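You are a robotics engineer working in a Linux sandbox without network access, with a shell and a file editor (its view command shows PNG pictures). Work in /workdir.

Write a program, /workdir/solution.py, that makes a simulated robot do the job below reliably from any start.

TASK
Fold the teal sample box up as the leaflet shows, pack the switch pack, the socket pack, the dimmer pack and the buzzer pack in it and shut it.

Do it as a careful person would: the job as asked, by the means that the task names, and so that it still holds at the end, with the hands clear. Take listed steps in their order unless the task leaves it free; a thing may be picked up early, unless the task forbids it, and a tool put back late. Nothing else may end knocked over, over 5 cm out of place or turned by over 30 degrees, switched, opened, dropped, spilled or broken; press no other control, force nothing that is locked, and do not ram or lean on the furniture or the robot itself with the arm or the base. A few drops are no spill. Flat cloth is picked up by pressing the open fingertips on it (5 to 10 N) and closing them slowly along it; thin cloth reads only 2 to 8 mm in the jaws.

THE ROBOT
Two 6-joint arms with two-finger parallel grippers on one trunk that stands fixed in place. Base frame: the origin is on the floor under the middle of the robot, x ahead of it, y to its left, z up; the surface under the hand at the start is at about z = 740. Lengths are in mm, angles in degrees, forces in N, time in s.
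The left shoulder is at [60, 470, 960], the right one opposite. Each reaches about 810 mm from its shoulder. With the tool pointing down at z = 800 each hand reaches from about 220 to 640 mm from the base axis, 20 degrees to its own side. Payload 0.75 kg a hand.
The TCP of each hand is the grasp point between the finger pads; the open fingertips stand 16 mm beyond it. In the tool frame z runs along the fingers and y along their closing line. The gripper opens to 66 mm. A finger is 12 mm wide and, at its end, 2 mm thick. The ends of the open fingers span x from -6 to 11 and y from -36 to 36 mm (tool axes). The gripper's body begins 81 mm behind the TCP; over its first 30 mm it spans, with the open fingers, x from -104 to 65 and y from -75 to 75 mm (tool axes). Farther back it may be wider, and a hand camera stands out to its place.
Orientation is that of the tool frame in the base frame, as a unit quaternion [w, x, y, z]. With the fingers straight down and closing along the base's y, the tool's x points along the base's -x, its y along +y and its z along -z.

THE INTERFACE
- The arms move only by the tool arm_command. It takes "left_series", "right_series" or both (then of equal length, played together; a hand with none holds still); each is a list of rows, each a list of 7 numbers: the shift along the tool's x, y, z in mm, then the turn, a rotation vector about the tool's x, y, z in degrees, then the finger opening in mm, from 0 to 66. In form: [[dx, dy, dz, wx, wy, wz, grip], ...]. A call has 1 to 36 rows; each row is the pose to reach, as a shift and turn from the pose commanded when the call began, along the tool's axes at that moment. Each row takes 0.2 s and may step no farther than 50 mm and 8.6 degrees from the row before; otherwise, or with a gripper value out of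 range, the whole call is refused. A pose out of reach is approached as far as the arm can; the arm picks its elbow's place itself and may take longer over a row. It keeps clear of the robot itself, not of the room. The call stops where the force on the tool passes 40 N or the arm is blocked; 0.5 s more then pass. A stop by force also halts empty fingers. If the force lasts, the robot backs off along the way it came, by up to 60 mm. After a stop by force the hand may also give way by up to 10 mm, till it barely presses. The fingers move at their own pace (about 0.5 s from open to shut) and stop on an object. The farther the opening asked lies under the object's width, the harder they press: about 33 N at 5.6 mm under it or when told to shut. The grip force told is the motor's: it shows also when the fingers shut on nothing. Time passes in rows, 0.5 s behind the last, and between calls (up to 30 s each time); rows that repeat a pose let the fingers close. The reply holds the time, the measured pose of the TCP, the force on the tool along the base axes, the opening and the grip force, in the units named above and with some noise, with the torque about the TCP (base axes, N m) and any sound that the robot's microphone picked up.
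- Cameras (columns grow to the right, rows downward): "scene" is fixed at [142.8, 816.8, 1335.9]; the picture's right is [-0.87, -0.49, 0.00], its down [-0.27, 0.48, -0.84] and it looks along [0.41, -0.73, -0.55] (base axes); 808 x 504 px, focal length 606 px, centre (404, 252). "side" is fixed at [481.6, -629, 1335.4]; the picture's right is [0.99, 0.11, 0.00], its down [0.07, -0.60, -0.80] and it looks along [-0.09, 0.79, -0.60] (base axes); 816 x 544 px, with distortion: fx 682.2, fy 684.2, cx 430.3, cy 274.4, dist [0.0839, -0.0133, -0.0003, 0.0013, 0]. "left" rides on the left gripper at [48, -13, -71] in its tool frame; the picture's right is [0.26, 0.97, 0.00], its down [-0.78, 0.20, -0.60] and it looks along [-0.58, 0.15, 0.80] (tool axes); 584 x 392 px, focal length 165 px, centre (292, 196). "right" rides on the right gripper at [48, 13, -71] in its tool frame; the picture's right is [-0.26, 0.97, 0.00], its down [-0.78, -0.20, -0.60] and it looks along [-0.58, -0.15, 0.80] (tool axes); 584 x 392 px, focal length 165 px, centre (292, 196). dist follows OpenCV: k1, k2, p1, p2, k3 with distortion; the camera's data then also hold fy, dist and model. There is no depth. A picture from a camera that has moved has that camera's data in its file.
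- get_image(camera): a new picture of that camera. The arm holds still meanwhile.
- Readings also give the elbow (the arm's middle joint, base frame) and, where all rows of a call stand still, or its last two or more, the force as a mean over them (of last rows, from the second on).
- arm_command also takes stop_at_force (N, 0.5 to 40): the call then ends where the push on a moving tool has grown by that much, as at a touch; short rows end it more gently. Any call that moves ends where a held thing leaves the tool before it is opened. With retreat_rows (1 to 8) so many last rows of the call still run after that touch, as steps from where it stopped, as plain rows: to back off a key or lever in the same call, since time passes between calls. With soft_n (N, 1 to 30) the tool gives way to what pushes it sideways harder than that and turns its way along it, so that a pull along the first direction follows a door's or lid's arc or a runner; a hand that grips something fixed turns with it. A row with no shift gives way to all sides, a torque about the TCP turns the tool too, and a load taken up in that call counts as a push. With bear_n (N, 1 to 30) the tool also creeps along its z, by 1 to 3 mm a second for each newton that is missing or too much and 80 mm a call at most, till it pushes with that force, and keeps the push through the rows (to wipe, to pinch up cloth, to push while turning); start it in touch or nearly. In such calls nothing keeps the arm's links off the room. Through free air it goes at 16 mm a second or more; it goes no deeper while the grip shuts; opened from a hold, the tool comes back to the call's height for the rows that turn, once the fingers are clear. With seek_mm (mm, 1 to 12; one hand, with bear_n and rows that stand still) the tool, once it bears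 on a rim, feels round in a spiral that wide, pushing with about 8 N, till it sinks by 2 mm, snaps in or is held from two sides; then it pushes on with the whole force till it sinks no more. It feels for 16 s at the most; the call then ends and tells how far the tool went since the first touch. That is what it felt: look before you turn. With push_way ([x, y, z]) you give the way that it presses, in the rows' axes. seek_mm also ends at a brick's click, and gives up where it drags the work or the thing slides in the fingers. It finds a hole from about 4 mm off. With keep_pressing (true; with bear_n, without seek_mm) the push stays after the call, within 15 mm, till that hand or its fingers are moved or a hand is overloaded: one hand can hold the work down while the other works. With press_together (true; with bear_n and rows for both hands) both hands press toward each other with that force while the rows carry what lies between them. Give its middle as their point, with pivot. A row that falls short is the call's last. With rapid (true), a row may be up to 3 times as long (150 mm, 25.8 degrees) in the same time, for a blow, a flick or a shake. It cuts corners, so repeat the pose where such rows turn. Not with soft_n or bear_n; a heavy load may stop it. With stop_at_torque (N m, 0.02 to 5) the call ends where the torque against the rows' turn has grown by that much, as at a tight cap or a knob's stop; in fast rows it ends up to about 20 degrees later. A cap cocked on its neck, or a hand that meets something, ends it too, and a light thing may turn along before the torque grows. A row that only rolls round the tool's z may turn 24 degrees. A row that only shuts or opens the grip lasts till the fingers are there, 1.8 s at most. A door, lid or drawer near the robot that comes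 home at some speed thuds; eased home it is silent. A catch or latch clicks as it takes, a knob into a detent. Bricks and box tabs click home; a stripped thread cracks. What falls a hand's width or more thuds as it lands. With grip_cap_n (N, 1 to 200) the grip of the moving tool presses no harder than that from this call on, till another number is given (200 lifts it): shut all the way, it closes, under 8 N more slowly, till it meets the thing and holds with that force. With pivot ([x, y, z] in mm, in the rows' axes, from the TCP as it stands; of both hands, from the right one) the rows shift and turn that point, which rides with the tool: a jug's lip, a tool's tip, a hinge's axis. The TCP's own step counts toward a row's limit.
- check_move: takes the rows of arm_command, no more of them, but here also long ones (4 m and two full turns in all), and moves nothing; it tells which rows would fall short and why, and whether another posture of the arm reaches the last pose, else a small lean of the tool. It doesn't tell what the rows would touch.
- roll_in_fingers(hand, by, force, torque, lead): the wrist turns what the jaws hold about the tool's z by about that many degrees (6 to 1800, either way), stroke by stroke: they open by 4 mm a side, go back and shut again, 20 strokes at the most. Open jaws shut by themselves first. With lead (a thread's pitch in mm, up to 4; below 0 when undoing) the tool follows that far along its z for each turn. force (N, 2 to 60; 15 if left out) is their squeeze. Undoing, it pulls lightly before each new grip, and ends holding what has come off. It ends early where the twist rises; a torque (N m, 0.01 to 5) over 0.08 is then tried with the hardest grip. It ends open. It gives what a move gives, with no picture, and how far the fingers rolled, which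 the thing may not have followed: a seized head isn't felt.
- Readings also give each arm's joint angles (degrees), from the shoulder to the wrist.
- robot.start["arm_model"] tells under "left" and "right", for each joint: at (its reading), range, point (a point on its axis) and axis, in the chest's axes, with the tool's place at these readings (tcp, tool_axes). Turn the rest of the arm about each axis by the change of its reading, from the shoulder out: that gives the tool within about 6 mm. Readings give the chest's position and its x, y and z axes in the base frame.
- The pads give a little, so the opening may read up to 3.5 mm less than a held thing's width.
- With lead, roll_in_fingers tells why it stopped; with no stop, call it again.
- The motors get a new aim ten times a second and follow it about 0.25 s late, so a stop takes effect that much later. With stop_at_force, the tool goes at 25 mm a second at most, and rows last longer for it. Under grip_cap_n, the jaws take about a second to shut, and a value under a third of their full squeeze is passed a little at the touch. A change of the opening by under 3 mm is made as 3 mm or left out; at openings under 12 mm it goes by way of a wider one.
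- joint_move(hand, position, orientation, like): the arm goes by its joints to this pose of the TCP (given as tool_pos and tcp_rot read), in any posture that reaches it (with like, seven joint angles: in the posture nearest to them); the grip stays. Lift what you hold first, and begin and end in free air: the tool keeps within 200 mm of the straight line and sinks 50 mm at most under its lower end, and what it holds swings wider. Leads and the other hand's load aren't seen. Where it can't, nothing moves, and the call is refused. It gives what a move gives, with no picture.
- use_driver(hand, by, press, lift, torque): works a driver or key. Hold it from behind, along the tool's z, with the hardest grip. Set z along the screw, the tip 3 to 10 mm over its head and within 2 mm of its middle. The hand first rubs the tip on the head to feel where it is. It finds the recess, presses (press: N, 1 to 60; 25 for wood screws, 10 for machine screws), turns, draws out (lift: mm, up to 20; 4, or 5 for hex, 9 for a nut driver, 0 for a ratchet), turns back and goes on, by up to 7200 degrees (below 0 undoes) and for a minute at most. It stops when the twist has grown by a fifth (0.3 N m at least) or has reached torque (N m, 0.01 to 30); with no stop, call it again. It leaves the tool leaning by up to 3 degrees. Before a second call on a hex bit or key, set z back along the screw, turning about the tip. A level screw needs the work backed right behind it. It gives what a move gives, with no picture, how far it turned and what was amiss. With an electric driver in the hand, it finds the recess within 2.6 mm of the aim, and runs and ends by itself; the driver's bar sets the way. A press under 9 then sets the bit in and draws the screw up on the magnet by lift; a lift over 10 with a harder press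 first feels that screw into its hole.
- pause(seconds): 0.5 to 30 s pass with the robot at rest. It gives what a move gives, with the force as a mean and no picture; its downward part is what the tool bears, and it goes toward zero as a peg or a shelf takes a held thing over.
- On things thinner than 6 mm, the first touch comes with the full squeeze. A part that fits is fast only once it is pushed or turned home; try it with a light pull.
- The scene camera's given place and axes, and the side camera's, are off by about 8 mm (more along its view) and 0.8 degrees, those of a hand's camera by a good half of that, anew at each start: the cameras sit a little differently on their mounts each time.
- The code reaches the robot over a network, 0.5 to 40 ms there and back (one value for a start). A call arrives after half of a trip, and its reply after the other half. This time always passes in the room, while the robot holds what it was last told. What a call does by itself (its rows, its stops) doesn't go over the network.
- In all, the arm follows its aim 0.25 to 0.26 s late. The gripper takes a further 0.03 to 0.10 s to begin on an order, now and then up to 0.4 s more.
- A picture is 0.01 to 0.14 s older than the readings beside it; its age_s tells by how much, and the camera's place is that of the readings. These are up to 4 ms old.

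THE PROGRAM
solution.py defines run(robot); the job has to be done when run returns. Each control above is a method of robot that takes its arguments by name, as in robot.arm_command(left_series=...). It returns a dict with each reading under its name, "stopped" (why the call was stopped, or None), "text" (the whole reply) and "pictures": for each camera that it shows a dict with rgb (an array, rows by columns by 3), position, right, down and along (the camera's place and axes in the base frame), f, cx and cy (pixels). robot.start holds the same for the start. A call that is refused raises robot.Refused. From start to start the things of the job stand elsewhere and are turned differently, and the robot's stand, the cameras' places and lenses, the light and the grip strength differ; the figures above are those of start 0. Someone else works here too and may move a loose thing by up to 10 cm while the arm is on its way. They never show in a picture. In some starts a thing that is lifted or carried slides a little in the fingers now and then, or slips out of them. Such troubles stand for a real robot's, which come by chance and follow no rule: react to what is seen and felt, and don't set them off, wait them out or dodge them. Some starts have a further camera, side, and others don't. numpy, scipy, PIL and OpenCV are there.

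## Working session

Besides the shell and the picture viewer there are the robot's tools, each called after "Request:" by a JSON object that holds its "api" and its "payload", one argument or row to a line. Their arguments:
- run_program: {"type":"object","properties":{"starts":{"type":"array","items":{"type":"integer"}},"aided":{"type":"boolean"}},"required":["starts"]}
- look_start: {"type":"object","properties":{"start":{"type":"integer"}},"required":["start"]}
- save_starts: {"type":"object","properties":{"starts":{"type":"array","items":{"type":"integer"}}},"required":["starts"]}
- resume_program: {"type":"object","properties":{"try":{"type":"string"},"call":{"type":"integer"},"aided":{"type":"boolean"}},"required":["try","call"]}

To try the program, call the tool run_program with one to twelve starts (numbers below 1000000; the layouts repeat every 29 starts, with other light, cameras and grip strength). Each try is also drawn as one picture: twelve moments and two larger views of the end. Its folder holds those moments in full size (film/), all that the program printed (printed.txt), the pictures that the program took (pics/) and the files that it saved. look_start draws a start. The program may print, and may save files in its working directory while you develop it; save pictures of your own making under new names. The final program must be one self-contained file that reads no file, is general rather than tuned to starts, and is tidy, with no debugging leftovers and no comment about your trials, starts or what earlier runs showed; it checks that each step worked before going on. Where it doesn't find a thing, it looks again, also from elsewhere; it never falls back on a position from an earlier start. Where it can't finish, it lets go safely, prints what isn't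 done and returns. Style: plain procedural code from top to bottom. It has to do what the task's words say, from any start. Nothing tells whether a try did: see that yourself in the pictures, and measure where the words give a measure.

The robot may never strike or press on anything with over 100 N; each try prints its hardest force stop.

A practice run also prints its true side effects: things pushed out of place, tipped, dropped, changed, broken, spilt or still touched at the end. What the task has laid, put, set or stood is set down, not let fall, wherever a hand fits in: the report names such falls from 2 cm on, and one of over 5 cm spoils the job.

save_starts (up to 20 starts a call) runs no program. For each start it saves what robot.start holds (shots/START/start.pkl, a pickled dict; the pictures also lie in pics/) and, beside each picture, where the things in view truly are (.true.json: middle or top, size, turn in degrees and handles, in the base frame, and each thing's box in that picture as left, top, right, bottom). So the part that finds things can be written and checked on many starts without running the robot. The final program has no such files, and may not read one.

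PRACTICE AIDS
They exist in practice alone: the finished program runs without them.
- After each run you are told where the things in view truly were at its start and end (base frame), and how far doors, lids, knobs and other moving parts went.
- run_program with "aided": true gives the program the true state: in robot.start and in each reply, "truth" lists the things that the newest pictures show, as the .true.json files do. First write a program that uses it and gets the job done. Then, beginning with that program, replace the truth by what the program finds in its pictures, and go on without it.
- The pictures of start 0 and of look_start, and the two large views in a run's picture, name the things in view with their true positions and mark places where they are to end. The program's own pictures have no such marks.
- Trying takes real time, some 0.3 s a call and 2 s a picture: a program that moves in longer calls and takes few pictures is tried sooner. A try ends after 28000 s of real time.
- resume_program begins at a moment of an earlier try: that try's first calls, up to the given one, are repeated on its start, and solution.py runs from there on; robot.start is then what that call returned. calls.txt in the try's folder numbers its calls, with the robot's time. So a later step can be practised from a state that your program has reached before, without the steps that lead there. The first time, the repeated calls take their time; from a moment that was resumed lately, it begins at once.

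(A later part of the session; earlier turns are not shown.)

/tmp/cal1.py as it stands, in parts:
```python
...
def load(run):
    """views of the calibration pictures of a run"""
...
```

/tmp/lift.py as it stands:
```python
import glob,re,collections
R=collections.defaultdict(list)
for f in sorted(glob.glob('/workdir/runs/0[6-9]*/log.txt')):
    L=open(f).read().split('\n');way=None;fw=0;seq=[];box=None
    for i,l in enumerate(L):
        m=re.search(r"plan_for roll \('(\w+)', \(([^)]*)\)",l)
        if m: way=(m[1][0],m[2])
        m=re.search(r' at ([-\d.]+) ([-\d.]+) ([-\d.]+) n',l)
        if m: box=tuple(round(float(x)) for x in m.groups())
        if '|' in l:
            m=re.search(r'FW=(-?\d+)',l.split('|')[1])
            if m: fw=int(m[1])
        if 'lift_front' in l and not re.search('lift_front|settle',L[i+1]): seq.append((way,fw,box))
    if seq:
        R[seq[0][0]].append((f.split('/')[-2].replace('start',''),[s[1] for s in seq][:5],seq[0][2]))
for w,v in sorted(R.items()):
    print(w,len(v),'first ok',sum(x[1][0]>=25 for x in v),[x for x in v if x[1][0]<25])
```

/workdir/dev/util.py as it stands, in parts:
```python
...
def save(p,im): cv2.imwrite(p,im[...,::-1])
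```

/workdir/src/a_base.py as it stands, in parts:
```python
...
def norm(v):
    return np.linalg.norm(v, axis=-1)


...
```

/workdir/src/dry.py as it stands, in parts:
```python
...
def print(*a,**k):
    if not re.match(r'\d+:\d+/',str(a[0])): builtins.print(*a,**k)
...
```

```bash
cd /workdir/src; sed -n 165,262p c_model.py; python3 /tmp/lift.py; cat lgl.sh; cat z_dev.py
```

```text
    roll, x, sway = way
    R = rot(1, sway) @ rot(0, lean)
    return aim(np.array([x, y, z]), -R[:, 2], roll * R[:, 1], opening, roll * finger, squeeze)


def roll_pose(way, y, z, lean, outer):
    """The inner fingertip at y and z, and the outer one at its own y."""
    return front_pose(way, y, z, lean, (y - outer) / cos(lean), 1)


def lift_pose(way, y, z):
    """The outer fingertip at y and z, with the inner wall standing between the jaws."""
    return front_pose(way, y, z, 40, 60, -1)


# The ways that lift the front wall by its far end, that stand it up with the inner wall over the ears, and that take
# the inner wall down inside. The front wall stays short of upright, so that the sides can close in and the ears sink.
LIFT = [(-168, 5), (-130, 4.5), (-128.5, 10), (-127, 18), (-122, 27), (-113, 34), (-100, 39), (-87, 41), (-76, 41)]
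STAND_UP = [(-140, 120, 42, -170), (-140, 61, 42, -170), (-100, 63, 42, -130), (-70, 66, 42, -100),
            (-43, 66, 42, -73.5)]
ROLL_DOWN = [(-42, 57, 33, -73.5), (-43, 49, 24, -73.5), (-46, 41, 12, -73), (-49, 35, 0, -73), (-52, 29, 0, -73)]


def seat_pose(way, height, aside=0):
    """Shut fingertips across the top of the rolled front wall."""
    roll, x, sway, lean = way
    R = rot(1, sway) @ rot(0, -lean)
    return aim(np.array([x, aside - 63, 55.5 + height]), -R[:, 2], roll * R[:, 0], 0)


def tip_up_pose(way, angle, opening=0, height=0):
    """A pinch on the front wall while the tray is tipped up about the back wall's crease."""
    p, R, _ = front_pose(way, -65.5, 16 + height, 0)
    at, turn = PANELS["floor"][1], rot(0, -angle)
    return at + turn @ (p - at), turn @ R, opening


def wall_pose(way, opening=0, height=0):
    """A pinch on an upright wall, to slide the box by."""
    name, along, roll, sway = way
    _, at, out, _ = PANELS[name]
    side = np.cross(EZ, out)
    point = at * [1, 1, 0] + along * side + (18 + height) * EZ - out * (3.5 if name == "front wall" else -1)
    return aim(point, -side * sin(sway) - EZ * cos(sway), roll * out, opening)


def lid_hand(way, y, z, tilt, opening, finger):
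    """Jaws across the back wall, leaning back; finger 1 is the rear one."""
    roll, x = way
    return aim(np.array([x, y, z]), rot(0, -tilt) @ -EZ, roll * rot(0, -tilt) @ EY, opening, roll * finger)


def lid_pose(way, back, lid, along):
    """The front finger on the outside of the lid, so far along it, with the back wall and the lid at these angles."""
    point = np.array([69, CARD / 2]) + sum(length * np.array([cos(a), sin(a)]) for length, a in (
        (50.4, back), (along, back + lid), (2.5, back + lid - 90)))
    return lid_hand(way, *point, 35, 66, -1)


def corner_pose(way, tilt, behind=0):
    """The rear finger behind the back wall, and the front one tilted down on the lid."""
    return lid_hand(way, 71.5 + behind, 38 + behind / 2, tilt, 60 + behind, 1)


def guide_pose(way, y, z):
    """The helping hand's fingertips, from the front: before the front wall or the lid's flap."""
    roll, azimuth = way
    R = rot(2, azimuth) @ rot(1, 45) @ DOWN
    return aim(np.array([0, y, z]), R[:, 2], roll * R[:, 1], 24 * (azimuth == -90))


def pack_grips(turns, leans, size=PACK):
    """The grips (turn, lean, width) on a pack that stands with this size."""
    return [(turn, lean, size[round(turn / 90) % 2]) for turn in turns for lean in leans]


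def squared(way, tipped=False):
    """The grip on a pack once the jaws have turned it square; a tipped pack is leant over till it would lie down."""
    return 90 * round(way[0] / 90), way[1] - 52 * np.sign(way[1]) * (tipped and way[2] > PACK[2]), way[2]


def pack_width(way):
    return way[2] + abs(way[0] - squared(way)[0]) * 0.6


def is_far(way):
    """Whether a grip lies so flat that it takes a pack by its near end, at the end of the arm's reach."""
    return way[1] < -52


def pack_pose(way, height=0, spare=12):
    """A grip on a pack, in the pack's frame; turn 0 and 180 take it by its length."""
    turn, lean, across = way
    R = rot(2, turn + 90) @ rot(1, lean) @ DOWN
    point = (height + 12) * EZ + 8 * sin(lean) * (rot(2, turn + 90) @ -EX)
    if is_far(way):
        point = (height + 20) * EZ + (13 - (PACK[0] + PACK[1] - across) / 2) * (rot(2, squared(way)[0] + 90) @ EX)
    return aim(point, R[:, 2], R[:, 1], pack_width(way) + spare)
('r', '1, -22, -10') 2 first ok 2 []
('r', '1, -22, -20') 6 first ok 3 [('063_13', [0, 8, 40], (328, 161, 15)), ('064_35', [18, 10, 42], (350, 140, 14)), ('064_42', [7, 42], (325, 167, 16))]
('r', '1, -44, -10') 26 first ok 18 [('062_15', [8, 40], (350, 140, 14)), ('062_21', [4, 40], (350, 120, -1)), ('063_2', [10, 40], (326, 162, 14)), ('071_1028', [23, 29], (333, 149, 14)), ('074_1055', [19, 41], (351, 122, -1)), ('075_1060', [3, 39], (350, 138, 15)), ('075_1065', [22], (349, 120, 0)), ('082_1188', [3, 38], (341, 147, 15))]
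('r', '1, -44, -20') 42 first ok 34 [('064_38', [14, 2, 38], (358, 175, 16)), ('068_1030', [2, 40], (359, 170, 14)), ('068_1034', [17, 24, 39], (365, 160, 20)), ('074_1044', [19, 25], (381, 140, 14)), ('074_1053', [17, 27], (364, 174, 15)), ('075_1058', [19, 26], (362, 168, 17)), ('075_1064', [2, 38], (367, 171, 14)), ('082_1157', [0, 1, 2, 2, 2], (442, 116, 30))]
('r', '1, 0, -20') 8 first ok 5 [('062_10', [15, 40], (394, 122, 14)), ('064_43', [3, 38], (397, 124, 14)), ('074_1046', [2, 4, 40], (334, 146, 16))]
('r', '1, 0, 20') 1 first ok 1 []
('r', '1, 22, 0') 1 first ok 0 [('062_11', [6, 42], (333, 100, -15))]
('r', '1, 22, 10') 4 first ok 2 [('063_24', [22, 28], (396, 64, -29)), ('074_1048', [2, 38], (381, 99, -30))]
('r', '1, 44, 0') 12 first ok 3 [('062_1', [4, 19, 41], (353, 76, -15)), ('063_11', [7, 25, 29], (335, 102, -16)), ('064_51', [21, 28], (357, 62, -1)), ('064_54', [18, 21, 40], (352, 14, 2)), ('064_57', [17, 23, 40], (358, 7, 0)), ('068_1018', [11, 40], (374, 0, -1)), ('071_1037', [6, 27, 30], (353, 62, -1)), ('074_1069', [20, 20, 36], (367, -11, 16)), ('082_1156', [9, 38], (356, -6, 16))]
('r', '1, 44, 10') 2 first ok 0 [('068_1032', [5, 40], (392, 56, -30)), ('075_1061', [6, 41], (395, 60, -30))]
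#!/bin/bash
# lgl.sh run from to [filter] : log without pack truth and repeated failed tracks
W=400 bash lg.sh $1 $2 $3 "track [a-z]* None${4:+\|$4}" | sed 's/[a-z]\{3\}:[0-9]* -*[0-9]* [0-9]* y[-0-9]* *t*[0-9]* *//g;' | awk '{if($2=="track"){if($1==p)next;p=$1} print}' | cut -c1-${W:-130}


# ======== dev hooks
import sys,pickle,time,traceback
D=dict(n=0,last={},t0=time.process_time(),obs=[])
SHORT={'left side':'LS','right side':'RS','left front ear':'LF','right front ear':'RF','left back ear':'LB','right back ear':'RB','front wall':'FW','wall top':'WT','inner wall':'IW','back wall':'BW','lid':'LID','left wing':'LW','right wing':'RW','flap':'FL'}
LOG=open('log.txt','w',buffering=1)
def f0(v): return ' '.join(f'{x:.0f}' for x in v)
def f1(v): return ' '.join(f'{x:.1f}' for x in v)
def tangles():
    T={t['name'].replace('teal sample box','').strip().replace('lid wing','wing').replace('lid flap','flap'):t for t in (D.get('truth') or [])}
    return T,{n:T[n]['now'] for n in SHORT if n in T and 'now' in T[n]}
def tline():
    T,A=tangles();out=[]
    if '' in T:
        b=T[''];k=f"{f0(b['centre'][:2])} y{b['yaw']:.0f} z{b['centre'][2]-740:.0f} t{b['tilt']}"
        if k!=D['last'].get('b'): D['last']['b']=k;out.append(k)
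    for n,a in A.items():
        if abs(a-D['last'].get(n,0))>=1: D['last'][n]=a;out.append(f'{SHORT[n]}={a:.0f}')
    for n in PACK_COLOURS:
        if n in T:
            k=f"{f0(T[n]['centre'])} y{T[n]['yaw']:.0f} t{T[n]['tilt']}"
            if k!=D['last'].get(n): D['last'][n]=k;out.append(n[:3]+':'+k)
    return ' '.join(out)
def log(*a): print(f"{D['n']} t{S.get('reply',{}).get('time_s',0):.0f}",*a,file=LOG)
class Proxy:
    def __init__(s,r): s.r=r;s.start=r.start;s.Refused=r.Refused;D['truth']=r.start.get('truth')
    def __getattr__(s,k):
        def f(**a):
            D['c']=D.get('c',0)+1
            if D['c']>CALLS: raise KeyError('call limit')
            r=getattr(s.r,k)(**a);D['n']+=1;D['truth']=r.get('truth') or D.get('truth');return r
        return f
_go=go
def go(hand,poses,*a,**k):
    ok=_go(hand,poses,*a,**k);fr=sys._getframe(1);r=S['reply'];m=measured(hand)
    log(f"{fr.f_code.co_name}:{fr.f_lineno}",hand[0],'+['+f0(unplaced(tip_of(m,1),S['box']))+'] -['+f0(unplaced(tip_of(m,-1),S['box']))+']',f"e{norm(tip_of(m)-tip_of(wanted(hand))):.1f} w{m[2]:.1f} F{norm(np.array(r[hand+'_ft_force'])):.0f} |",tline(),*[l[:90] for l in r['text'].split('\n') if l and not re.match(r'(left|right)_|time_s|chest|stop|force stops|.*joints allow',l)],'' if ok else 'STOP '+str(r['stopped'])[:80])
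    return ok
_track=track_box
def track_box(view,spot,unsure):
    f=_track(view,spot,unsure);A=tangles()[1]
    D['obs'].append(dict(n=D['n'],view={k:view[k] for k in('camera','rgb','dist','at','f','centre','axes','clear')},spot=spot,unsure=unsure,angles=dict(S['angles']),true=A,tb=tangles()[0].get('')))
    log(' track',view['camera'],f and f"d[{f1(f['spot']-S['box'])}] at {f1(f['spot'])} n{f['count']} s{f['share']:.2f} "+' '.join(f"{SHORT[n]}={f['angles'][n]:.0f}/{A.get(n,-1):.0f}"+(f"~{f['spread'][(9+NAMES.index(n),)*2]**.5:.1f}" if n in unsure else '') for n in SHORT if n in unsure or abs(f['angles'][n]-A.get(n,f['angles'][n]))>4))
    return f
_look=look
def look(c):
    p=c in HANDS and measured(c)[0];v=_look(c)
    if c in HANDS and norm(measured(c)[0]-p)>.5: log(' crept',f1(measured(c)[0]-p))
    return v
def logged(name,show=lambda r:r):
    fn=globals()[name]
    def w(*a,**k):
        t=time.process_time();r=fn(*a,**k);log(' '+name,*[x for x in a if isinstance(x,str)],show(r),f'{time.process_time()-t:.1f}s');return r
    globals()[name]=w
np.set_printoptions(precision=1,suppress=True,linewidth=200)
logged('plan_for');logged('is_allowed');logged('seat_way');logged('back_off');logged('start_afresh');logged('better_spot',lambda r:r and (r[0],[l[-1] for l in r[1]]));logged('best_carry');logged('free_path',lambda r:(len(r[0]),round(r[1],1)))
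logged('arm_errors',lambda r:(round(r.cost),np.abs(r.fun).max().round(1),r.x[24:],r.x[:6],r.x[12:18]));logged('fit_blank',lambda f:f and (int(f['count']),round(f['share'],2)));logged('survey',lambda r:(S['packs'],S['leaflet'],S['edge']))
_lfp=look_for_pack
def look_for_pack(name,hand=None):
    r=_lfp(name,hand);t=tangles()[0].get(name);sz,fl=stance_of(name)
    log(' found',name[:3],r,f0(S['packs'][name]),f"h{sz[2]:.0f}+{fl:.0f}",t and f"true {f0(t['centre'])} y{t['yaw']:.0f} t{t['tilt']}",*(['in',f0(on_floor(S['packs'][name]))] if is_inside(S['packs'][name]) else []));return r
def mark(i): pickle.dump((D['n'],{k:v for k,v in S.items() if k not in('robot','rooms','reply')}|{'reply':{k:v for k,v in S['reply'].items() if k!='pictures'},'rooms':{}}),open(f'state_{i}.pkl','wb'))
def marking(name):
    fn=globals()[name]
    def w(*a,**k):
        D[name]=D.get(name,0)+1;mark(name+str(D[name]));return fn(*a,**k)
    globals()[name]=w
for _n in ('lift_front','roll_over','squeeze_shut','seat_tabs','swing_lid','press_lid'): marking(_n)
def marked(i,text,action):
    def w(*a):
        if i: mark(i)
        log('STEP',i,text);action(*a)
        print(f"{i}:{D['n']}/{S['reply'].get('time_s',0):.0f}s",end=' ')
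    return w
STEPS=[(t,marked(i,t,f),a) for i,(t,f,a) in enumerate(STEPS)]
_run=run
def run(robot):
    global STEPS
    STEPS=STEPS[FIRST:LAST+1]
    if STATE:
        D['n'],s=min((pickle.loads(bytes.fromhex(x)) for x in STATE),key=lambda x:sum(norm(np.subtract(x[1]['reply'][h+'_tool_pos'],robot.start[h+'_tool_pos'])) for h in HANDS));S.update({'stance':{},'packed':{}},**s);[S[h].setdefault('push',None) for h in HANDS]
    if 'experiment' in globals(): STEPS=[('experiment',experiment,())]
    try: _run(Proxy(robot))
    except Exception as e: log(traceback.format_exc());print('CRASH',repr(e)[:100],[(f.name,f.lineno) for f in traceback.extract_tb(e.__traceback__)[-3:]])
    print(f"cpu {time.process_time()-D['t0']:.0f}",' '.join(f'{SHORT[n]}={a:.0f}' for n,a in tangles()[1].items()))
    for o in D['obs']: o['view']['rgb']=cv2.imencode('.png',o['view']['rgb'])[1];o['view']['clear']=cv2.imencode('.png',o['view']['clear'])[1]
    pickle.dump(D['obs'],open('obs.pkl','wb'))
```

```bash
cd /workdir/src; grep -n "lift_front" ../runs/082_start1157/log.txt | head -24 | cut -c1-220; echo; grep -n "lift_front" ../runs/082_start1186/log.txt | head -24 | cut -c1-220
```

```text
476:349 t591 lift_front:2202 r +[-54 -123 43] -[-41 -168 7] e4.1 w59.5 F16 |  
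480:353 t594 lift_front:2204 r +[-56 -84 43] -[-43 -129 7] e2.1 w59.5 F18 |  
481:354 t595 lift_front:2205 r +[-56 -81 43] -[-43 -127 7] e4.0 w59.8 F4 | IW=58 
482:355 t597 lift_front:2206 r +[-55 -72 70] -[-41 -117 33] e8.3 w60.0 F12 | FW=12 WT=8 IW=75 
483:356 t600 lift_front:2207 r +[-58 -26 83] -[-45 -71 47] e7.4 w59.5 F7 | FW=-0 WT=4 IW=58 
484:357 t603 lift_front:2208 r +[-57 -86 127] -[-44 -132 92] e1.5 w59.5 F8 | IW=53 
492:359 t609 lift_front:2202 r +[-58 -123 41] -[-45 -168 5] e1.0 w59.5 F16 |  
493:360 t610 lift_front:2204 r +[-58 -83 40] -[-45 -129 4] e1.1 w59.6 F18 |  
494:361 t611 lift_front:2205 r +[-57 -81 42] -[-44 -126 6] e3.7 w59.8 F15 | FW=1 WT=5 IW=61 
495:362 t613 lift_front:2206 r +[-55 -73 69] -[-42 -118 32] e6.7 w59.8 F9 | FW=10 WT=9 IW=81 
496:363 t615 lift_front:2207 r +[-59 -25 81] -[-46 -70 45] e6.8 w59.5 F18 | FW=1 WT=4 IW=60 
497:364 t618 lift_front:2208 r +[-57 -85 128] -[-43 -130 91] e2.0 w59.5 F9 | IW=51 
505:366 t622 lift_front:2202 r +[-60 -123 40] -[-47 -168 4] e3.1 w59.5 F16 |  
509:370 t625 lift_front:2204 r +[-56 -85 40] -[-43 -130 3] e1.8 w59.5 F18 |  
510:371 t626 lift_front:2205 r +[-56 -81 40] -[-43 -127 4] e3.4 w59.8 F4 | IW=55 
511:372 t628 lift_front:2206 r +[-54 -72 69] -[-41 -118 33] e7.8 w59.8 F11 | FW=9 WT=9 IW=82 
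512:373 t630 lift_front:2207 r +[-57 -25 82] -[-44 -71 46] e7.3 w59.5 F19 | FW=2 WT=4 IW=60 
513:374 t633 lift_front:2208 r +[-57 -86 125] -[-44 -132 89] e1.4 w59.5 F9 | IW=52 
518:376 t636 lift_front:2202 r +[-56 -123 42] -[-43 -168 6] e1.7 w59.5 F16 |  
521:379 t638 lift_front:2204 r +[-56 -84 42] -[-42 -130 6] e1.9 w59.6 F18 |  
522:380 t639 lift_front:2205 r +[-57 -81 43] -[-43 -126 7] e4.3 w59.8 F11 | FW=3 IW=61 
523:381 t641 lift_front:2206 r +[-56 -70 73] -[-42 -115 37] e12.0 w59.7 F9 | FW=8 WT=9 IW=87 
524:382 t644 lift_front:2207 r +[-59 -25 82] -[-46 -70 46] e7.4 w59.5 F17 | FW=2 WT=4 IW=61 
525:383 t647 lift_front:2208 r +[-57 -85 128] -[-44 -131 92] e1.9 w59.5 F7 | IW=54 

496:385 t657 lift_front:2202 r +[-58 -122 41] -[-45 -167 4] e1.2 w59.8 F14 |  
497:386 t658 lift_front:2204 r +[-56 -85 40] -[-44 -130 4] e1.0 w59.8 F17 |  
498:387 t659 lift_front:2205 r +[-55 -83 42] -[-42 -129 5] e2.5 w60.5 F7 | FW=2 
499:388 t661 lift_front:2206 r +[-55 -76 65] -[-42 -123 27] e2.4 w60.5 F11 | FW=23 WT=6 IW=58 
500:389 t663 lift_front:2207 r +[-53 -30 83] -[-40 -76 46] e6.8 w60.5 F10 | LF=88 FW=83 WT=3 IW=52 
501:390 t666 lift_front:2208 r +[-55 -86 125] -[-42 -131 89] e2.0 w59.8 F8 | LF=86 FW=39 IW=55 
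```

```bash
cd /workdir/src; cat mk.py; ls ../runs/082_start1157 | grep state | head -30; python3 - <<'E'
import pickle
for n in (1,2,3):
    print(pickle.load(open(f'/workdir/runs/082_start1157/state_lift_front{n}.pkl','rb'))[0])
E
grep -n "STEP\|survey\|better_spot\|slide_box" ../runs/082_start1144/log.txt | cut -c1-260 | head -70
```

```text
# mk.py final | mk.py LAST | mk.py LAST runs(comma) FIRST [state-name [exp.py]]
import sys,glob,pickle
a=sys.argv[1:];src=''.join(open(f).read().rstrip()+'\n\n\n' for f in sorted(glob.glob('/workdir/src/[a-h]_*.py'))).rstrip()+'\n'
if a[:1]!=['final']:
    st=[];first=0
    if len(a)>1:
        first=int(a[2])
        for r in a[1].split(','):
            for d in glob.glob('/workdir/runs/'+r+('' if 'start' in r else '*')):
                for f in glob.glob(f'{d}/state_{a[3] if len(a)>3 else first}.pkl'): b=open(f,'rb').read();st.append(b.hex());print('resume',d.split('/')[-1],pickle.loads(b)[0])
    src+=open('/workdir/src/z_dev.py').read()+(open(a[4]).read() if len(a)>4 else '')+f"CALLS={__import__('os').environ.get('CALLS',9999)}\nFIRST,LAST,STATE={first},{int(a[0]) if a else 99},{st!r}\n"
open('/workdir/solution.py','w').write(src)
state_1.pkl
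state_2.pkl
state_3.pkl
state_4.pkl
state_5.pkl
state_6.pkl
state_lift_front1.pkl
state_lift_front10.pkl
state_lift_front11.pkl
state_lift_front12.pkl
state_lift_front13.pkl
state_lift_front14.pkl
state_lift_front15.pkl
state_lift_front16.pkl
state_lift_front17.pkl
state_lift_front18.pkl
state_lift_front19.pkl
state_lift_front2.pkl
state_lift_front20.pkl
state_lift_front21.pkl
state_lift_front22.pkl
state_lift_front23.pkl
state_lift_front24.pkl
state_lift_front25.pkl
state_lift_front26.pkl
state_lift_front27.pkl
state_lift_front28.pkl
state_lift_front29.pkl
state_lift_front3.pkl
state_lift_front30.pkl
348
358
365
1:0 t0 STEP 0 find the things
22:0 t0  survey ({'switch pack': array([476.2, -77.2,  92.6]), 'socket pack': array([604.5, 122.1,  78.8]), 'dimmer pack': array([529.5,   6.2,  52. ]), 'buzzer pack': array([ 679.9, -161.4,   22.5])}, array([854. , 459.2,  41. ]), array([152.1, 141.9,  43. ])
77:28 t94  survey ({'switch pack': array([469.3, -73.8,  94.2]), 'socket pack': array([592.2, 128.7,  80.3]), 'dimmer pack': array([520.4,  10.9,  53.5]), 'buzzer pack': array([ 675.1, -152.6,   24. ])}, array([845.6, 460. ,  43.9]), array([132.9, 132.9,  45. 
78:28 t94 STEP 1 fold the sides up
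202:133 t232  better_spot (['dimmer pack'], [array([380., 160.,  15.])]) 7.1s
228:151 t265 slide_box:2006 l +[107 0 68] -[71 0 68] e0.3 w35.7 F6 |  
234:157 t272 slide_box:2009 l +[153 -31 18] -[151 -31 18] e5.8 w2.4 F20 | 381 146 y19 z1 t0 RS=88 
235:158 t274 slide_box:2013 l +[100 -3 90] -[69 -3 90] e4.2 w30.6 F8 | 381 146 y19 z2 t0 RS=80 
363:266 t408 STEP 2 turn the left front ear in
393:293 t467 STEP 3 turn the right front ear in
426:321 t524 STEP 4 turn the left back ear in
448:339 t562 STEP 5 turn the right back ear in
463:351 t591 STEP 6 roll the front wall over
464:351 t591  better_spot ([], [array([335., 140.,  15.])]) 1.5s
472:356 t602 slide_box:2006 l +[108 0 68] -[72 0 68] e0.3 w36.0 F6 |  
475:359 t607 slide_box:2009 l +[40 1 18] -[38 1 18] e3.0 w2.1 F17 | 339 143 y14 z2 t0 RS=91 
476:360 t609 slide_box:2013 l +[100 0 91] -[70 1 91] e1.9 w30.0 F9 | RS=81 
597:463 t748 STEP 7 fold the back wall up
603:466 t751  better_spot ([], [array([395., 120.,  -0.])]) 0.9s
622:480 t772 slide_box:2006 l +[-0 -84 69] -[-0 -48 69] e0.8 w36.0 F6 |  
625:483 t776 slide_box:2009 l +[34 -124 18] -[36 -114 18] e2.4 w10.2 F19 | 382 119 y9 z2 t0 
626:484 t778 slide_box:2013 l +[-0 -83 92] -[-0 -52 92] e2.3 w30.3 F8 | WT=86 IW=93 
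629:485 t778  better_spot ([], [array([395., 120.,   0.])]) 0.3s
630:486 t779 slide_box:2006 l +[0 -83 68] -[1 -47 68] e0.9 w36.3 F5 |  
633:489 t783 slide_box:2009 l +[-1 -69 17] -[-0 -60 17] e2.1 w9.0 F17 | 387 121 y4 z3 t0 
634:490 t785 slide_box:2013 l +[-0 -80 93] -[-0 -50 93] e0.4 w30.0 F7 | 387 121 y4 z2 t0 WT=85 
637:491 t785  better_spot ([], [array([395., 120.,  -0.])]) 0.4s
638:492 t786 slide_box:2006 l +[-1 -85 69] -[-0 -49 69] e1.5 w36.0 F6 |  
643:497 t791 slide_box:2009 l +[0 -72 20] -[1 -63 20] e3.5 w8.7 F19 |  
644:498 t794 slide_box:2013 l +[-1 -81 94] -[-1 -51 94] e1.3 w29.7 F8 | 388 119 y4 z2 t0 WT=83 
647:499 t794  better_spot ([], [array([395., 120.,   0.])]) 0.3s
666:514 t811 slide_box:2006 l +[-1 -83 68] -[-0 -47 69] e1.2 w36.0 F17 |  
670:518 t815 slide_box:2009 l +[-0 -70 18] -[-0 -61 18] e4.0 w8.7 F21 |  
671:519 t817 slide_box:2013 l +[0 -82 92] -[-0 -52 92] e2.2 w29.7 F9 | WT=88 
688:532 t842 STEP 8 fold the lid's wings and flap
689:532 t842  better_spot ([], [array([410., 120.,  -0.])]) 0.4s
694:536 t850 slide_box:2006 l +[-1 -83 69] -[-1 -46 70] e2.3 w36.6 F5 |  
697:539 t854 slide_box:2009 l +[20 -67 18] -[20 -58 18] e0.8 w8.7 F20 | 407 121 y1 z2 t0 WT=82 IW=99 BW=31 
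698:540 t856 slide_box:2013 l +[1 -81 92] -[1 -51 92] e1.5 w29.7 F7 | 407 120 y1 z1 t0 WT=80 
1035:779 t1185 STEP 9 put the switch pack in
1061:799 t1210 STEP 10 put the socket pack in
1089:820 t1237 STEP 11 put the dimmer pack in
1135:856 t1285 STEP 12 put the buzzer pack in
1176:889 t1331 STEP 13 shut the lid
```

```bash
cd /workdir/src; grep -n "leaflet" *.py | cut -c1-170; sed -n '/^def find_leaflet/,/^def [a-z_]*edge/p' d_see.py | head -60
```

```text
d_see.py:305:def find_leaflet(views):
d_see.py:306:    """The spot in the middle of the leaflet's front foot, with x pointing behind it; or None."""
dry.py:32:def survey(v,spot): S.update(packs=dict(P),leaflet=L,edge=E);along=unplaced([[*t[:2],TABLE] for t in [b,*P.values()]],E)[:,1];S["table's span"]=along.min()-45,a
e_plan.py:22:def leaflet_distance(points):
e_plan.py:23:    """The distance from the leaflet, whose face leans back."""
e_plan.py:24:    if S["leaflet"] is None:
e_plan.py:27:    own = unplaced(points, S["leaflet"]) @ rot(1, lean)
e_plan.py:45:    """How much room a hand has at poses, toward its joints' limits, the trunk, the table, the leaflet and packs."""
e_plan.py:49:    gap = np.minimum(gap, leaflet_distance(balls))
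e_plan.py:196:    """For each spot: how well the box is borne by the table and clear of trunk and leaflet, and of each pack."""
e_plan.py:200:    space = np.min([unplaced(floor, S["edge"])[..., 0].min(1), leaflet_distance(card).min(1) - 8,
e_plan.py:427:    free &= (gaps_between(middles, np.r_[card_now(), avoided]).min(1) > 46 + spare) & (leaflet_distance(middles) > 70)
e_plan.py:451:        gaps.append(np.min([cKDTree(card_now()).query(points)[0], leaflet_distance(points),
exp_far.py:5:    ok=(Dm>762)&(Dm<795)&(across<425)&(gaps_between(m3,card_now()).min(1)>60)&(leaflet_distance(m3)>70)
f_find.py:223:    """Place the cameras of the first pictures by the blank, then find the packs, the leaflet and the table's edge."""
f_find.py:233:    S["leaflet"], S["edge"] = find_leaflet(views), find_table_edge(views)
study.py:27:    rng=np.random.default_rng(s);b,P,L,E=Ls[s%29];sh=rng.normal(size=3)*[6,6,.5];b=b+sh;P={k:v+sh+rng.normal(size=3)*[2,2,1] for k,v in P.items()};E=E+rng.nor
z_dev.py:57:logged('arm_errors',lambda r:(round(r.cost),np.abs(r.fun).max().round(1),r.x[24:],r.x[:6],r.x[12:18]));logged('fit_blank',lambda f:f and (int(f['count']),roun
def find_leaflet(views):
    """The spot in the middle of the leaflet's front foot, with x pointing behind it; or None."""
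    width, length, lean = LEAFLET
    up = np.array([sin(lean), 0, cos(lean)])
    inside, outside = (np.array([y * EY + s * up for y, s in points]) for points in (
        np.r_[grid(np.linspace(-.47, .47, 16) * width, (8, 18, length - 10)),
              grid((8 - width / 2, width / 2 - 8), np.linspace(20, length - 20, 12))],
        np.r_[grid(np.linspace(-.47, .47, 16) * width, (-14, length + 14)),
              grid((-14 - width / 2, width / 2 + 14), np.linspace(20, length - 20, 8))]))
    evidence = []
    for view in views:
        table = np.median(sample(view["light"], project(view, placed(grid((-150, 150), range(-100, 200, 25), [0]),
                                                                     S["box"]))))
        white = (hsv_of(view)[1] < 0.25) & (view["light"] > 1.35 * max(table, 80))
        evidence.append((view, white.astype(np.float32) * view["clear"], inside, outside))
    spot, score = best_spot(evidence, grid(range(300, 900, 20), range(-100, 600, 25), range(-30, 76, 7)), 20, 6)
    return spot if score > 0.15 else None


def find_table_edge(views):
```

```bash
cd /workdir; ls runs/082_start1144 | grep -v state_; ls runs/082_start1144/pics | head -12; python3 - <<'E'
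import json,glob
for s in (13,42,71):
  for f in glob.glob(f'/workdir/shots/{s}/pics/*scene*.true.json')+glob.glob(f'/workdir/shots/{s}/*scene*.true.json'):
    for t in json.load(open(f)) if isinstance(json.load(open(f)),list) else json.load(open(f))['things']:
        if 'leaf' in t['name']: print(s,t)
E
for d in runs/0[6-8]*_start*; do [ -f $d/log.txt ] && echo $d $(grep " survey" $d/log.txt | tail -1 | sed 's/.*}, //' | cut -c1-60); done > /tmp/leaf.txt; wc -l /tmp/leaf.txt; python3 - <<'E'
import re,pickle,numpy as np
Ls=pickle.load(open('/workdir/tmp/layouts.pkl','rb'))
for l in open('/tmp/leaf.txt'):
    m=re.match(r'runs/(\d+)_start(\d+)\S* (.*)',l)
    if not m: continue
    s=int(m[2]);v=re.findall(r'-?\d+\.?\d*',m[3])
    if m[3].startswith('None'): print(m[1],s,s%29,'None');continue
    if len(v)<3: continue
    v=np.array(v[:3],float);L=np.array(Ls[s%29][2])
    if np.linalg.norm((v-L)[:2])>35: print(m[1],s,s%29,v,L.round())
print([ (i,np.round(Ls[i][2])) for i in range(29)])
E
```

```text
calls.txt
film
film.png
log.txt
obs.pkl
pics
printed.txt
solution.py
000_left.json
000_left.png
000_right.json
000_right.png
000_scene.json
000_scene.png
000_side.json
000_side.png
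004_right.json
004_right.png
007_right.json
007_right.png
13 {'name': 'leaflet', 'centre': [504.0, 434.0, 873.0], 'size': [420.0, 193.0, 265.0], 'yaw': -61.0, 'tilt': 0, 'foot_top_z': [740.0, 1005.0], 'box': [513, 119, 790, 399]}
134 /tmp/leaf.txt
082 1144 13 [845.6 460.   43.9] [418. 383.  29.]
[(0, array([722., 311.,  12.])), (1, array([642., 131.,   1.])), (2, array([624., 160.,  -4.])), (3, array([470., 272.,  54.])), (4, array([614., 304.,  -2.])), (5, array([642., 222.,  14.])), (6, array([610., 177.,   0.])), (7, array([620., 129.,  -4.])), (8, array([662., 160.,  -4.])), (9, array([692., 287.,  -4.])), (10, array([622., 187.,  14.])), (11, array([656., 251.,  -3.])), (12, array([618., 185.,  -1.])), (13, array([418., 383.,  29.])), (14, array([740., 310.,  -1.])), (15, array([648., 198.,  -1.])), (16, array([664., 188.,  -4.])), (17, array([692., 198.,   1.])), (18, array([597., 304.,   2.])), (19, array([694., 148., -10.])), (20, array([736., 239.,   7.])), (21, array([577., 346.,  12.])), (22, array([694., 116.,  -5.])), (23, array([650., 262.,  -5.])), (24, array([712., 258., -17.])), (25, array([470., 292.,  50.])), (26, array([678., 284.,   6.])), (27, array([676., 300.,   9.])), (28, array([376., 471.,  37.]))]
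```

```bash
cd /workdir; python3 - <<'E'
from PIL import Image
a=Image.open('runs/082_start1144/pics/000_scene.png');b=Image.open('runs/082_start1144/pics/000_side.png')
c=Image.open('runs/082_start1144/pics/000_left.png');d=Image.open('runs/082_start1144/pics/000_right.png')
o=Image.new('RGB',(a.width+b.width,544+392));o.paste(a,(0,0));o.paste(b,(a.width,0));o.paste(c,(0,544));o.paste(d,(600,544));o.save('tmp/a.png')
E
cd src; sed -n '/^def best_spot/,/^def find_leaflet/p' d_see.py; sed -n 215,305p f_find.py; cat /tmp/tf.py
```

```text
def best_spot(evidence, spots, shift, turn):
    """The best fitting of these spots, which lie so far apart, refined; and its score."""
    found = []
    for spot in spots[np.argsort(-search(evidence, spots))[:3]]:
        for scale in (0.5, 0.2, 0.08):
            near = spot + grid(*[range(-2, 3)] * 3) * [shift, shift, turn] * scale
            score = search(evidence, near)
            spot = near[score.argmax()]
        found.append((spot, score.max()))
    return max(found, key=lambda f: f[1])


def covered(moves, eye, points, own, nearer):
    """Whether the ray from the eye to each point meets another panel than its own (if nearer: before the point)."""
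    hit = np.zeros(len(points), bool)
    for i, (R, t) in enumerate(zip(*moves)):
        start, ray = (eye - t) @ R, (points - eye) @ R
        part = (CARD / 2 - start[2]) / (ray[:, 2] + 1e-9)
        inside = beyond(PANELS[NAMES[i]][3], start + part[:, None] * ray) < 1
        hit |= inside & (own != i) & (part > 0) & ((part < 1 - 2 / norm(ray)) | (not nearer))
    return hit


def box_edges(view, spot, angles):
    """The edge samples that this camera should see: panels, points, directions along the edge and away from teal."""
    moves, eye = folded(angles), unplaced(view["at"], spot)
    point, normal = bent(moves, RIM_PANEL, RIM_POINT), moves[0][RIM_PANEL, :, 2]
    out, to_eye = np.einsum("nij,nj->ni", moves[0][RIM_PANEL], RIM_OUT), unit(eye - point)
    facing = (to_eye * normal).sum(1)
    normal = normal * np.sign(facing)[:, None]
    point = point + CARD / 2 * normal
    cut_shows = RIM_CUT & ((to_eye * out).sum(1) > 0.3)
    seen = cut_shows | (np.abs(facing) > 0.15) & ~covered(moves, eye, point + 5 * out, RIM_PANEL, False)
    seen &= ~covered(moves, eye, point - out, RIM_PANEL, True)
    base = placed(point, spot)
    seen &= sample(view["clear"], project(view, base)) > 0
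    rise = (CHEST[1] - base[:, 2]) / np.maximum(view["at"][2] - base[:, 2], 1)
    seen &= (rise > 1) | (base[:, 0] + rise * (view["at"][0] - base[:, 0]) > CHEST[0])
    away = np.where(cut_shows[:, None], -normal, out)
    return RIM_PANEL[seen], (RIM_POINT + np.sign(facing)[:, None] * CARD / 2 * EZ)[seen], away[seen], np.cross(
        normal, out)[seen]


def find_edges(view, points, away, along, reach):
    """Where teal ends within reach pixels of each point: its pixel, the normal there, the offset, and whether found."""
    pixel = project(view, points)
    normal = unit((project(view, points + along) - pixel)[:, ::-1] * [1, -1] + 1e-9)
    normal *= np.sign(((project(view, points + away) - pixel) * normal).sum(1))[:, None]
    steps = np.arange(-reach - 4, reach + 4.1, 0.5)
    line = pixel[:, None] + normal[:, None] * steps[:, None]
    chroma, teal, clear = sample(view["chroma"], line, 1), sample(view["teal"], line, 1), sample(view["clear"], line)
    before, after = teal[:, 2:-14], np.min([teal[:, k:k - 16] for k in (10, 12, 14)], 0)
    fall = (chroma[:, 6:-10] - chroma[:, 10:-6]) / (np.abs(chroma[:, 2:-14]) + 10)
    peak = (fall >= np.roll(fall, 1, 1)) & (fall >= np.roll(fall, -1, 1)) & (fall > 0.18)
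    peak &= (before > 0.27) & (after < 0.5 * before) & (clear[:, 2:-14] * clear[:, 14:-2] > 0)
    peak[:, [0, -1]] = False
    k = np.where(peak, np.abs(steps[8:-8]), 999).argmin(1).clip(1, peak.shape[1] - 2)
    a, b, c = (fall[np.arange(len(k)), k + d] for d in (-1, 0, 1))
    return pixel, normal, steps[8:-8][k] + (0.25 * (c - a) / (2 * b - a - c + 1e-6)).clip(-.5, .5), peak.any(1)


def fit_box(view, spot, angles, doubt, reaches, without=()):
    """Fit the card's edges. doubt: how far the spot (3), the camera (3 + 3) and each crease may be off."""
    view, x = dict(view), np.zeros(len(doubt))
    axes, at, start = view["axes"], view["at"], np.array([angles[name] for name in NAMES])
    skipped = CARRIED[[NAMES.index(name) for name in without]].any(0)
    spot0, prior = np.array(spot, float), np.diag(1 / (np.array(doubt) + 1e-4) ** 2)
    for reach in reaches:
        panels, flat, away, along = (part[keep] for edges in [box_edges(view, spot, angles)]
                                     for keep in [~skipped[edges[0]]] for part in edges)
        turn = rot(2, spot[2])
        pixel, normal, offset, found = find_edges(view, placed(bent(folded(angles), panels, flat), spot),
                                                  away @ turn.T, along @ turn.T, reach)
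        if found.sum() < 15:
            return None
        target, normal = (pixel + normal * offset[:, None])[found], normal[found]
        for _ in range(3):
            moves = folded(angles)
            points = placed(bent(moves, panels[found], flat[found]), spot)
            pixel = project(view, points)
            miss = ((pixel - target) * normal).sum(1)
            slope = np.stack([((project(view, points + 0.1 * d) - pixel) * normal).sum(1) * 10 for d in np.eye(3)], 1)
            pivots = placed(bent(moves, np.arange(len(NAMES)), np.array([PANELS[n][1] for n in NAMES])), spot)
            hinges = np.einsum("nij,nj->ni", moves[0], np.cross([PANELS[n][2] for n in NAMES], EZ)) @ turn.T
            swing = np.radians(np.einsum("nki,ki->nk", np.cross(points[:, None] - pivots, slope[:, None]), hinges))
            J = np.c_[slope[:, :2], np.radians(np.cross(points - placed([0, 0, 0], spot), slope)[:, 2]), -slope,
                      -np.radians(np.cross(points - view["at"], slope)), swing * CARRIED[:, panels[found]].T]
            noise = max(reach / 6, 0.5)
            weights = 1 / (noise ** 2 + miss ** 2) / 2
            information = J.T @ (J * weights[:, None]) + prior
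            x -= np.linalg.solve(information, J.T @ (weights * miss) + prior @ x)
            spot, angles = spot0 + x[:3], dict(zip(NAMES, start + x[9:]))
            view["at"], view["axes"] = at + x[3:6], exp_rot(x[6:9]) @ axes
    good = np.bincount(panels[found][np.abs(miss) < 1.2], minlength=len(NAMES))
    return dict(view=view, spot=spot, angles=angles, spread=np.linalg.inv(information), count=good.sum(),
                share=good.sum() / len(panels), lost=[
                    name for i, name in enumerate(NAMES) if i and good[i] < 0.2 * (panels == i).sum() - 1.5])


def scan_crease(view, spot, angles, name, doubt):
    """The angle of one crease at which most of its panel's edges are found, if not by far then near the one given."""
    def support(angle):
        trial = {**angles, name: angle}
        panels, flat, away, along = box_edges(view, spot, trial)
        own, turn = CARRIED[NAMES.index(name), panels], rot(2, spot[2])
        _, _, offset, found = find_edges(view, placed(bent(folded(trial), panels[own], flat[own]), spot),
                                         away[own] @ turn.T, along[own] @ turn.T, 4)
        surprise = min(((angle - angles[name]) / doubt) ** 2, 7 if angles[name] or doubt > 3 else 25)
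        return (found / (1 + (offset / 2) ** 2)).sum() - 0.2 * own.sum() - surprise
    least = -40 if name.endswith("ear") else 0
    return max(np.r_[angles[name] + np.arange(-15, 16, 2.5), least:121:4].clip(least, 150), key=support)


def box_evidence(view, angles, spot):
    moves = folded(angles)
    beside = bent(moves, RIM_PANEL, RIM_POINT + 10 * RIM_OUT)
    beside = beside[~covered(moves, unplaced(view["at"], spot), beside, -1, False)]
    votes = np.where(view["teal"] > 0.3, 1, -(view["light"] > 55).astype(np.float32)) * view["clear"]
    return view, votes, bent(moves, FACE_PANEL, FACE_POINT)[::3], beside[::3]


def doubts(spot, shift, turn, creases=()):
    return np.r_[spot, spot, spot / 2, [shift] * 3, [turn] * 3, [dict(creases).get(name, 0) for name in NAMES]]


def track_box(view, spot, unsure):
    """The box's spot and creases from one picture, or None; unsure tells by how much some creases may be off."""
    shift, turn = (0.5, 0.2) if view["camera"] in HANDS else (2, 0.2)
    creases = {name: 3 if abs(angle) > 4 else 0.7 for name, angle in S["angles"].items() if name not in S["locked"]}
    angles = dict(S["angles"])
    fit = fit_box(view, spot, angles, doubts(8, shift, turn, creases), (16, 9, 5), unsure) or fit_box(
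        view, spot, angles, doubts(8, shift, turn, {**creases, **unsure}), (16, 9, 5))
    if fit is None:
        return None
    for name in NAMES:
        if name in unsure or (name in fit["lost"] and name in creases):
            angles[name] = scan_crease(fit["view"], fit["spot"], angles, name, unsure.get(name, 3))
    fit = fit_box(view, fit["spot"], angles, doubts(8, shift, turn, {**creases, **unsure}), (6, 4, 3))
    sure = fit and fit["count"] >= 30 and fit["share"] > 0.5 and np.diag(fit["spread"])[:3].max() < 4 ** 2
    return fit if sure else None


def hsv_of(view):
    if "hsv" not in view:
        view["hsv"] = cv2.split(cv2.cvtColor(cv2.GaussianBlur(view["rgb"].astype(np.float32), (0, 0), 0.7),
                                             cv2.COLOR_RGB2HSV))
    return view["hsv"]


def on_plane(view, pixels, z):
    ray = np.c_[(pixels - view["centre"]) / view["f"], np.ones(len(pixels))] @ view["axes"].T
    return view["at"] + ray * ((z - view["at"][2]) / np.minimum(ray[:, 2:], -1e-3))


def patches(view, name, vivid):
    """The outlines of the patches that have a pack's colour, at least so vividly."""
    hue, saturation, value = hsv_of(view)
    own, spread, least = PACK_COLOURS[name]
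    mask = (np.abs(wrap(hue - own)) < spread) & (saturation > least) & (saturation * value > vivid)
    mask = cv2.morphologyEx(mask.astype(np.uint8), cv2.MORPH_CLOSE, np.ones((3, 3), np.uint8))
    return [line[:, 0].astype(float) for line in cv2.findContours(mask, cv2.RETR_EXTERNAL, cv2.CHAIN_APPROX_NONE)[0]]


def patch_place(view, outline, height):
    """Where a patch lies if it is at this height and the mm to a pixel there; None if no pack could look so."""
    middle = on_plane(view, (outline.min(0) + outline.max(0))[None] / 2, TABLE + height)[0]
    scale = (middle - view["at"]) @ view["axes"][:, 2] / view["f"][0]
    fits = 100 < middle[0] < 800 and abs(middle[1]) < 600 and 35 < np.ptp(outline, axis=0).max() * scale < 150
    return (middle[:2], scale) if fits else None


def fit_pack(view, outline, stance, hidden):
    """(misfit in mm, spot) of a pack that stands so, or None. hidden: how readily its foot is taken to be hidden."""
    (size, floor), ways = stance, np.c_[cos(np.arange(0, 360, 10)), sin(np.arange(0, 360, 10))]
    place = patch_place(view, outline, floor + size[2] / 2)
    clear = place and sample(view["clear"], outline[(outline @ ways.T).argmax(0)] + 2 * ways) > 0
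    if place is None or clear.sum() < 22:
        return None
    corners, reach = grid((-.5, .5), (-.5, .5), (0, 1)) * size + floor * EZ, (outline @ ways.T).max(0) + 0.2

    def misses(spot):
        excess = (project(view, placed(corners, spot)) @ ways.T - reach)[:, clear]
        return excess.max(0) - hidden * (excess.max(0).clip(0) - excess[1::2].max(0).clip(0))

    fit = min((least_squares(misses, [*place[0], yaw], loss="soft_l1", max_nfev=12) for yaw in (10, 70, 130)),
              key=lambda f: f.cost)
    return np.sqrt(np.mean(fit.fun ** 2)) * place[1] + (36 - clear.sum()) / 20, fit.x


def find_pack(view, name, stances=((PACK, 0),)):
    """(misfit in mm, spot, stance) of the patch that looks most like this pack, or None."""
    for vivid in VIVID:
        found = [(fit[0] + 0.3 * (stance is not stances[0]), fit[1], stance)
                 for outline, stance in itertools.product(patches(view, name, vivid), stances)
                 for fit in [fit_pack(view, outline, stance, 0.75 * (len(stances) > 1))] if fit]
        best = min(found, key=lambda f: f[0], default=None)
        if best and best[0] < 3:
            return best
    return None


def glimpses(view, name):
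    """The places within reach where something of a pack's colour and about its size shows, hidden in part or not."""
    places = (patch_place(view, outline, 20) for vivid in VIVID for outline in patches(view, name, vivid)
              if cv2.contourArea(outline.astype(np.float32)) > 0.15 * np.ptp(outline, axis=0).max() ** 2)
    return [place for place, _ in filter(None, places) if 200 < place[0] < 720 and abs(place[1]) < 450]


def find_leaflet(views):
        spot, score = best_spot(evidence, spots, 22, 12)
        found.append((score, spot))
    found = [spot for _, spot in sorted(found, key=lambda f: -f[0])[:4]]
    fits = [filter(None, (fit_blank(view, [spot]) for view in views)) for spot in found]
    return found[np.argmax([sum(fit["count"] * fit["share"] ** 2 for fit in some) for some in fits])]


def survey(views, spot):
    """Place the cameras of the first pictures by the blank, then find the packs, the leaflet and the table's edge."""
    fits = [fit_blank(view, [spot]) for view in views]
    views = [fit["view"] if fit else view for fit, view in zip(fits, views)]
    S["fixed"] = {view["camera"]: (view["axes"], view["at"]) for view in views if view["camera"] not in HANDS}
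    for name in PACK_COLOURS:
        found = [(f[0] + norm(placed([0, 0, 0], f[1]) - view["at"]) / view["f"][0] + (fit is None), f[1])
                 for view, fit in zip(views, fits) for f in [find_pack(view, name)] if f]
        if found:
            S["packs"][name] = min(found, key=lambda f: f[0])[1]
    views = [view for view, fit in zip(views, fits) if fit] or views
    S["leaflet"], S["edge"] = find_leaflet(views), find_table_edge(views)
    along = unplaced([[*thing[:2], TABLE] for thing in [spot, *S["packs"].values()]], S["edge"])[:, 1]
    S["table's span"] = along.min() - 45, along.max() + 200


def arm_errors(sightings, moved_at):
    """Fit the joints' offsets, the hand cameras' mounts and the blank's spot before and from a sighting on."""
    def misses(x):
        rows = [x[:24] / np.tile([.7, .7, .7, 2.5, 2.5, 2.5, .45, .45, .45, .4, .3, .5], 2), (x - start)[24:] / 60]
        for k, (hand, q, fit, weights) in enumerate(sightings):
            own, spot = x[:24].reshape(2, 12)[HANDS.index(hand)], x[27:] if k >= moved_at else x[24:27]
            p, R = forward(hand, q + own[:6])
            at = placed(unplaced(p + R @ (S[hand]["mount"] + own[9:]), spot), fit["spot"])
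            axes = rot(2, fit["spot"][2] - spot[2]) @ R @ exp_rot(own[6:9]) @ S[hand]["view"]
            rows.append(weights @ np.r_[at - fit["view"]["at"], log_rot(axes @ fit["view"]["axes"].T)])
        return np.concatenate(rows)

    start = np.r_[np.zeros(24), sightings[0][2]["spot"], sightings[-1][2]["spot"]]
    rough = least_squares(misses, start, max_nfev=4).x
    return least_squares(misses, rough, loss="soft_l1", f_scale=2, max_nfev=8)


def calibrate(first_views):
    """Look at the flat blank in many postures, to learn where the hands truly are. Gives the blank's first spot."""
    sightings = []
    for hand, style in [(hand, None) for hand in HANDS] + list(itertools.product(HANDS[::-1], LOOKOUTS)):
        if style:
            rest(OTHER[hand])
            pose = lookout(hand, placed([0, 30, 0], S["box"]), style)
            if pose is None:
                continue
            travel(hand, pose)
        view = look(hand) if style else first_views[hand]
        fit = fit_blank(view, [S["box"], find_box([view])])
        if style and not fit and not sightings:
            S["box"] = find_blank([view] + [look(camera) for camera in S["cameras"]])
        if fit:
            spread = fit["spread"][3:9, 3:9] * 0.25 + np.diag([.25, .25, .25, .05, .05, .05]) ** 2
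            sightings.append((hand, S[hand]["read"], fit, np.linalg.cholesky(np.linalg.inv(spread)).T))
            S["box"] = fit["spot"]
    if {seen[0] for seen in sightings} != set(HANDS):
        raise GiveUp("the flat box cannot be made out")
    errors = arm_errors(sightings, 0)
    first, splits = errors.x[27:], range(1, len(sightings)) if np.abs(errors.fun).max() > 6 else []
    for split in (arm_errors(sightings, k) for k in splits):
        if split.cost + 15 < errors.cost and apart(split.x[24:27], split.x[27:]) > 8:
            errors, first = split, split.x[24:27]
    for hand, own in zip(HANDS, errors.x[:24].reshape(2, 12)):
        S[hand].update(offset=own[:6], view=exp_rot(own[6:9]) @ S[hand]["view"], mount=S[hand]["mount"] + own[9:])
    S["box"] = errors.x[27:]
    return first


def look_round():
    """Find all things, and learn the arms' errors."""
    start = S["robot"].start
    S.update(reply=start, clicks=0, fixed={}, angles=dict(FLAT), packs={}, stance={}, packed={}, rooms={},
             holding=None, plan=None, locked=(), pinches=0, shunned=set(), box=np.array([400.0, 150, 0]),
             cameras=[camera for camera in start["pictures"] if camera not in HANDS])
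    for hand in HANDS:
        mount, view = camera_mount(hand, start["pictures"][hand])
        S[hand] = dict(offset=np.zeros(6), mount=mount, view=view, opening=66, cargo=np.zeros((0, 3)))
        rest_at(hand, joint_reading(start, hand))
        S[hand]["told"] = told_mount(hand, start["pictures"][hand])
    views = {camera: view_of(camera, picture) for camera, picture in start["pictures"].items()}
    S["box"] = find_blank(list(views.values()))
    survey(list(views.values()), S["box"])
    survey(list(views.values()), calibrate(views))
    for name in PACK_COLOURS:
        if name not in S["packs"]:
            look_for_pack(name)


import sys,time,pickle,glob,json
exec(''.join(open(f).read()+'\n\n' for f in sorted(glob.glob('/workdir/src/[a-h]_*.py'))))
np.set_printoptions(precision=0,suppress=True,linewidth=200)
class R: pass
class Stop(Exception): pass
def calibrate(v): raise Stop
_fb=fit_blank;L=[]
def fit_blank(v,s):
    f=_fb(v,s);L.append(f"{v['camera'][:2]}{f['count']}/{f['share']*100:.0f}" if f else '-');return f
for s in sys.argv[1:]:
    r=R();r.start=pickle.load(open(f'/workdir/shots/{s}/start.pkl','rb'));S.clear();S['robot']=r;t=time.time();L.clear()
    T={}
    for f in glob.glob(f'/workdir/shots/{s}/pics/*.true.json'):
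        j=json.load(open(f));T.update({x['name']:x for x in (j if isinstance(j,list) else j['things'])})
    try: look_round()
    except Stop: pass
    b=T['teal sample box'];e=S['box']-np.r_[b['centre'][:2],b['yaw']];e[2]=wrap(e[2]);n=len(r.start['pictures'])
    pe=[round(norm(S['packs'][k][:2]-T[k]['centre'][:2])) if k in S['packs'] and k in T else -1 for k in PACK_COLOURS]
    print(s,e,'|'.join(' '.join(L[i:i+n]) for i in range(0,len(L),n)),pe,S['leaflet'] is not None,S['edge'],round(time.time()-t),flush=True)
```

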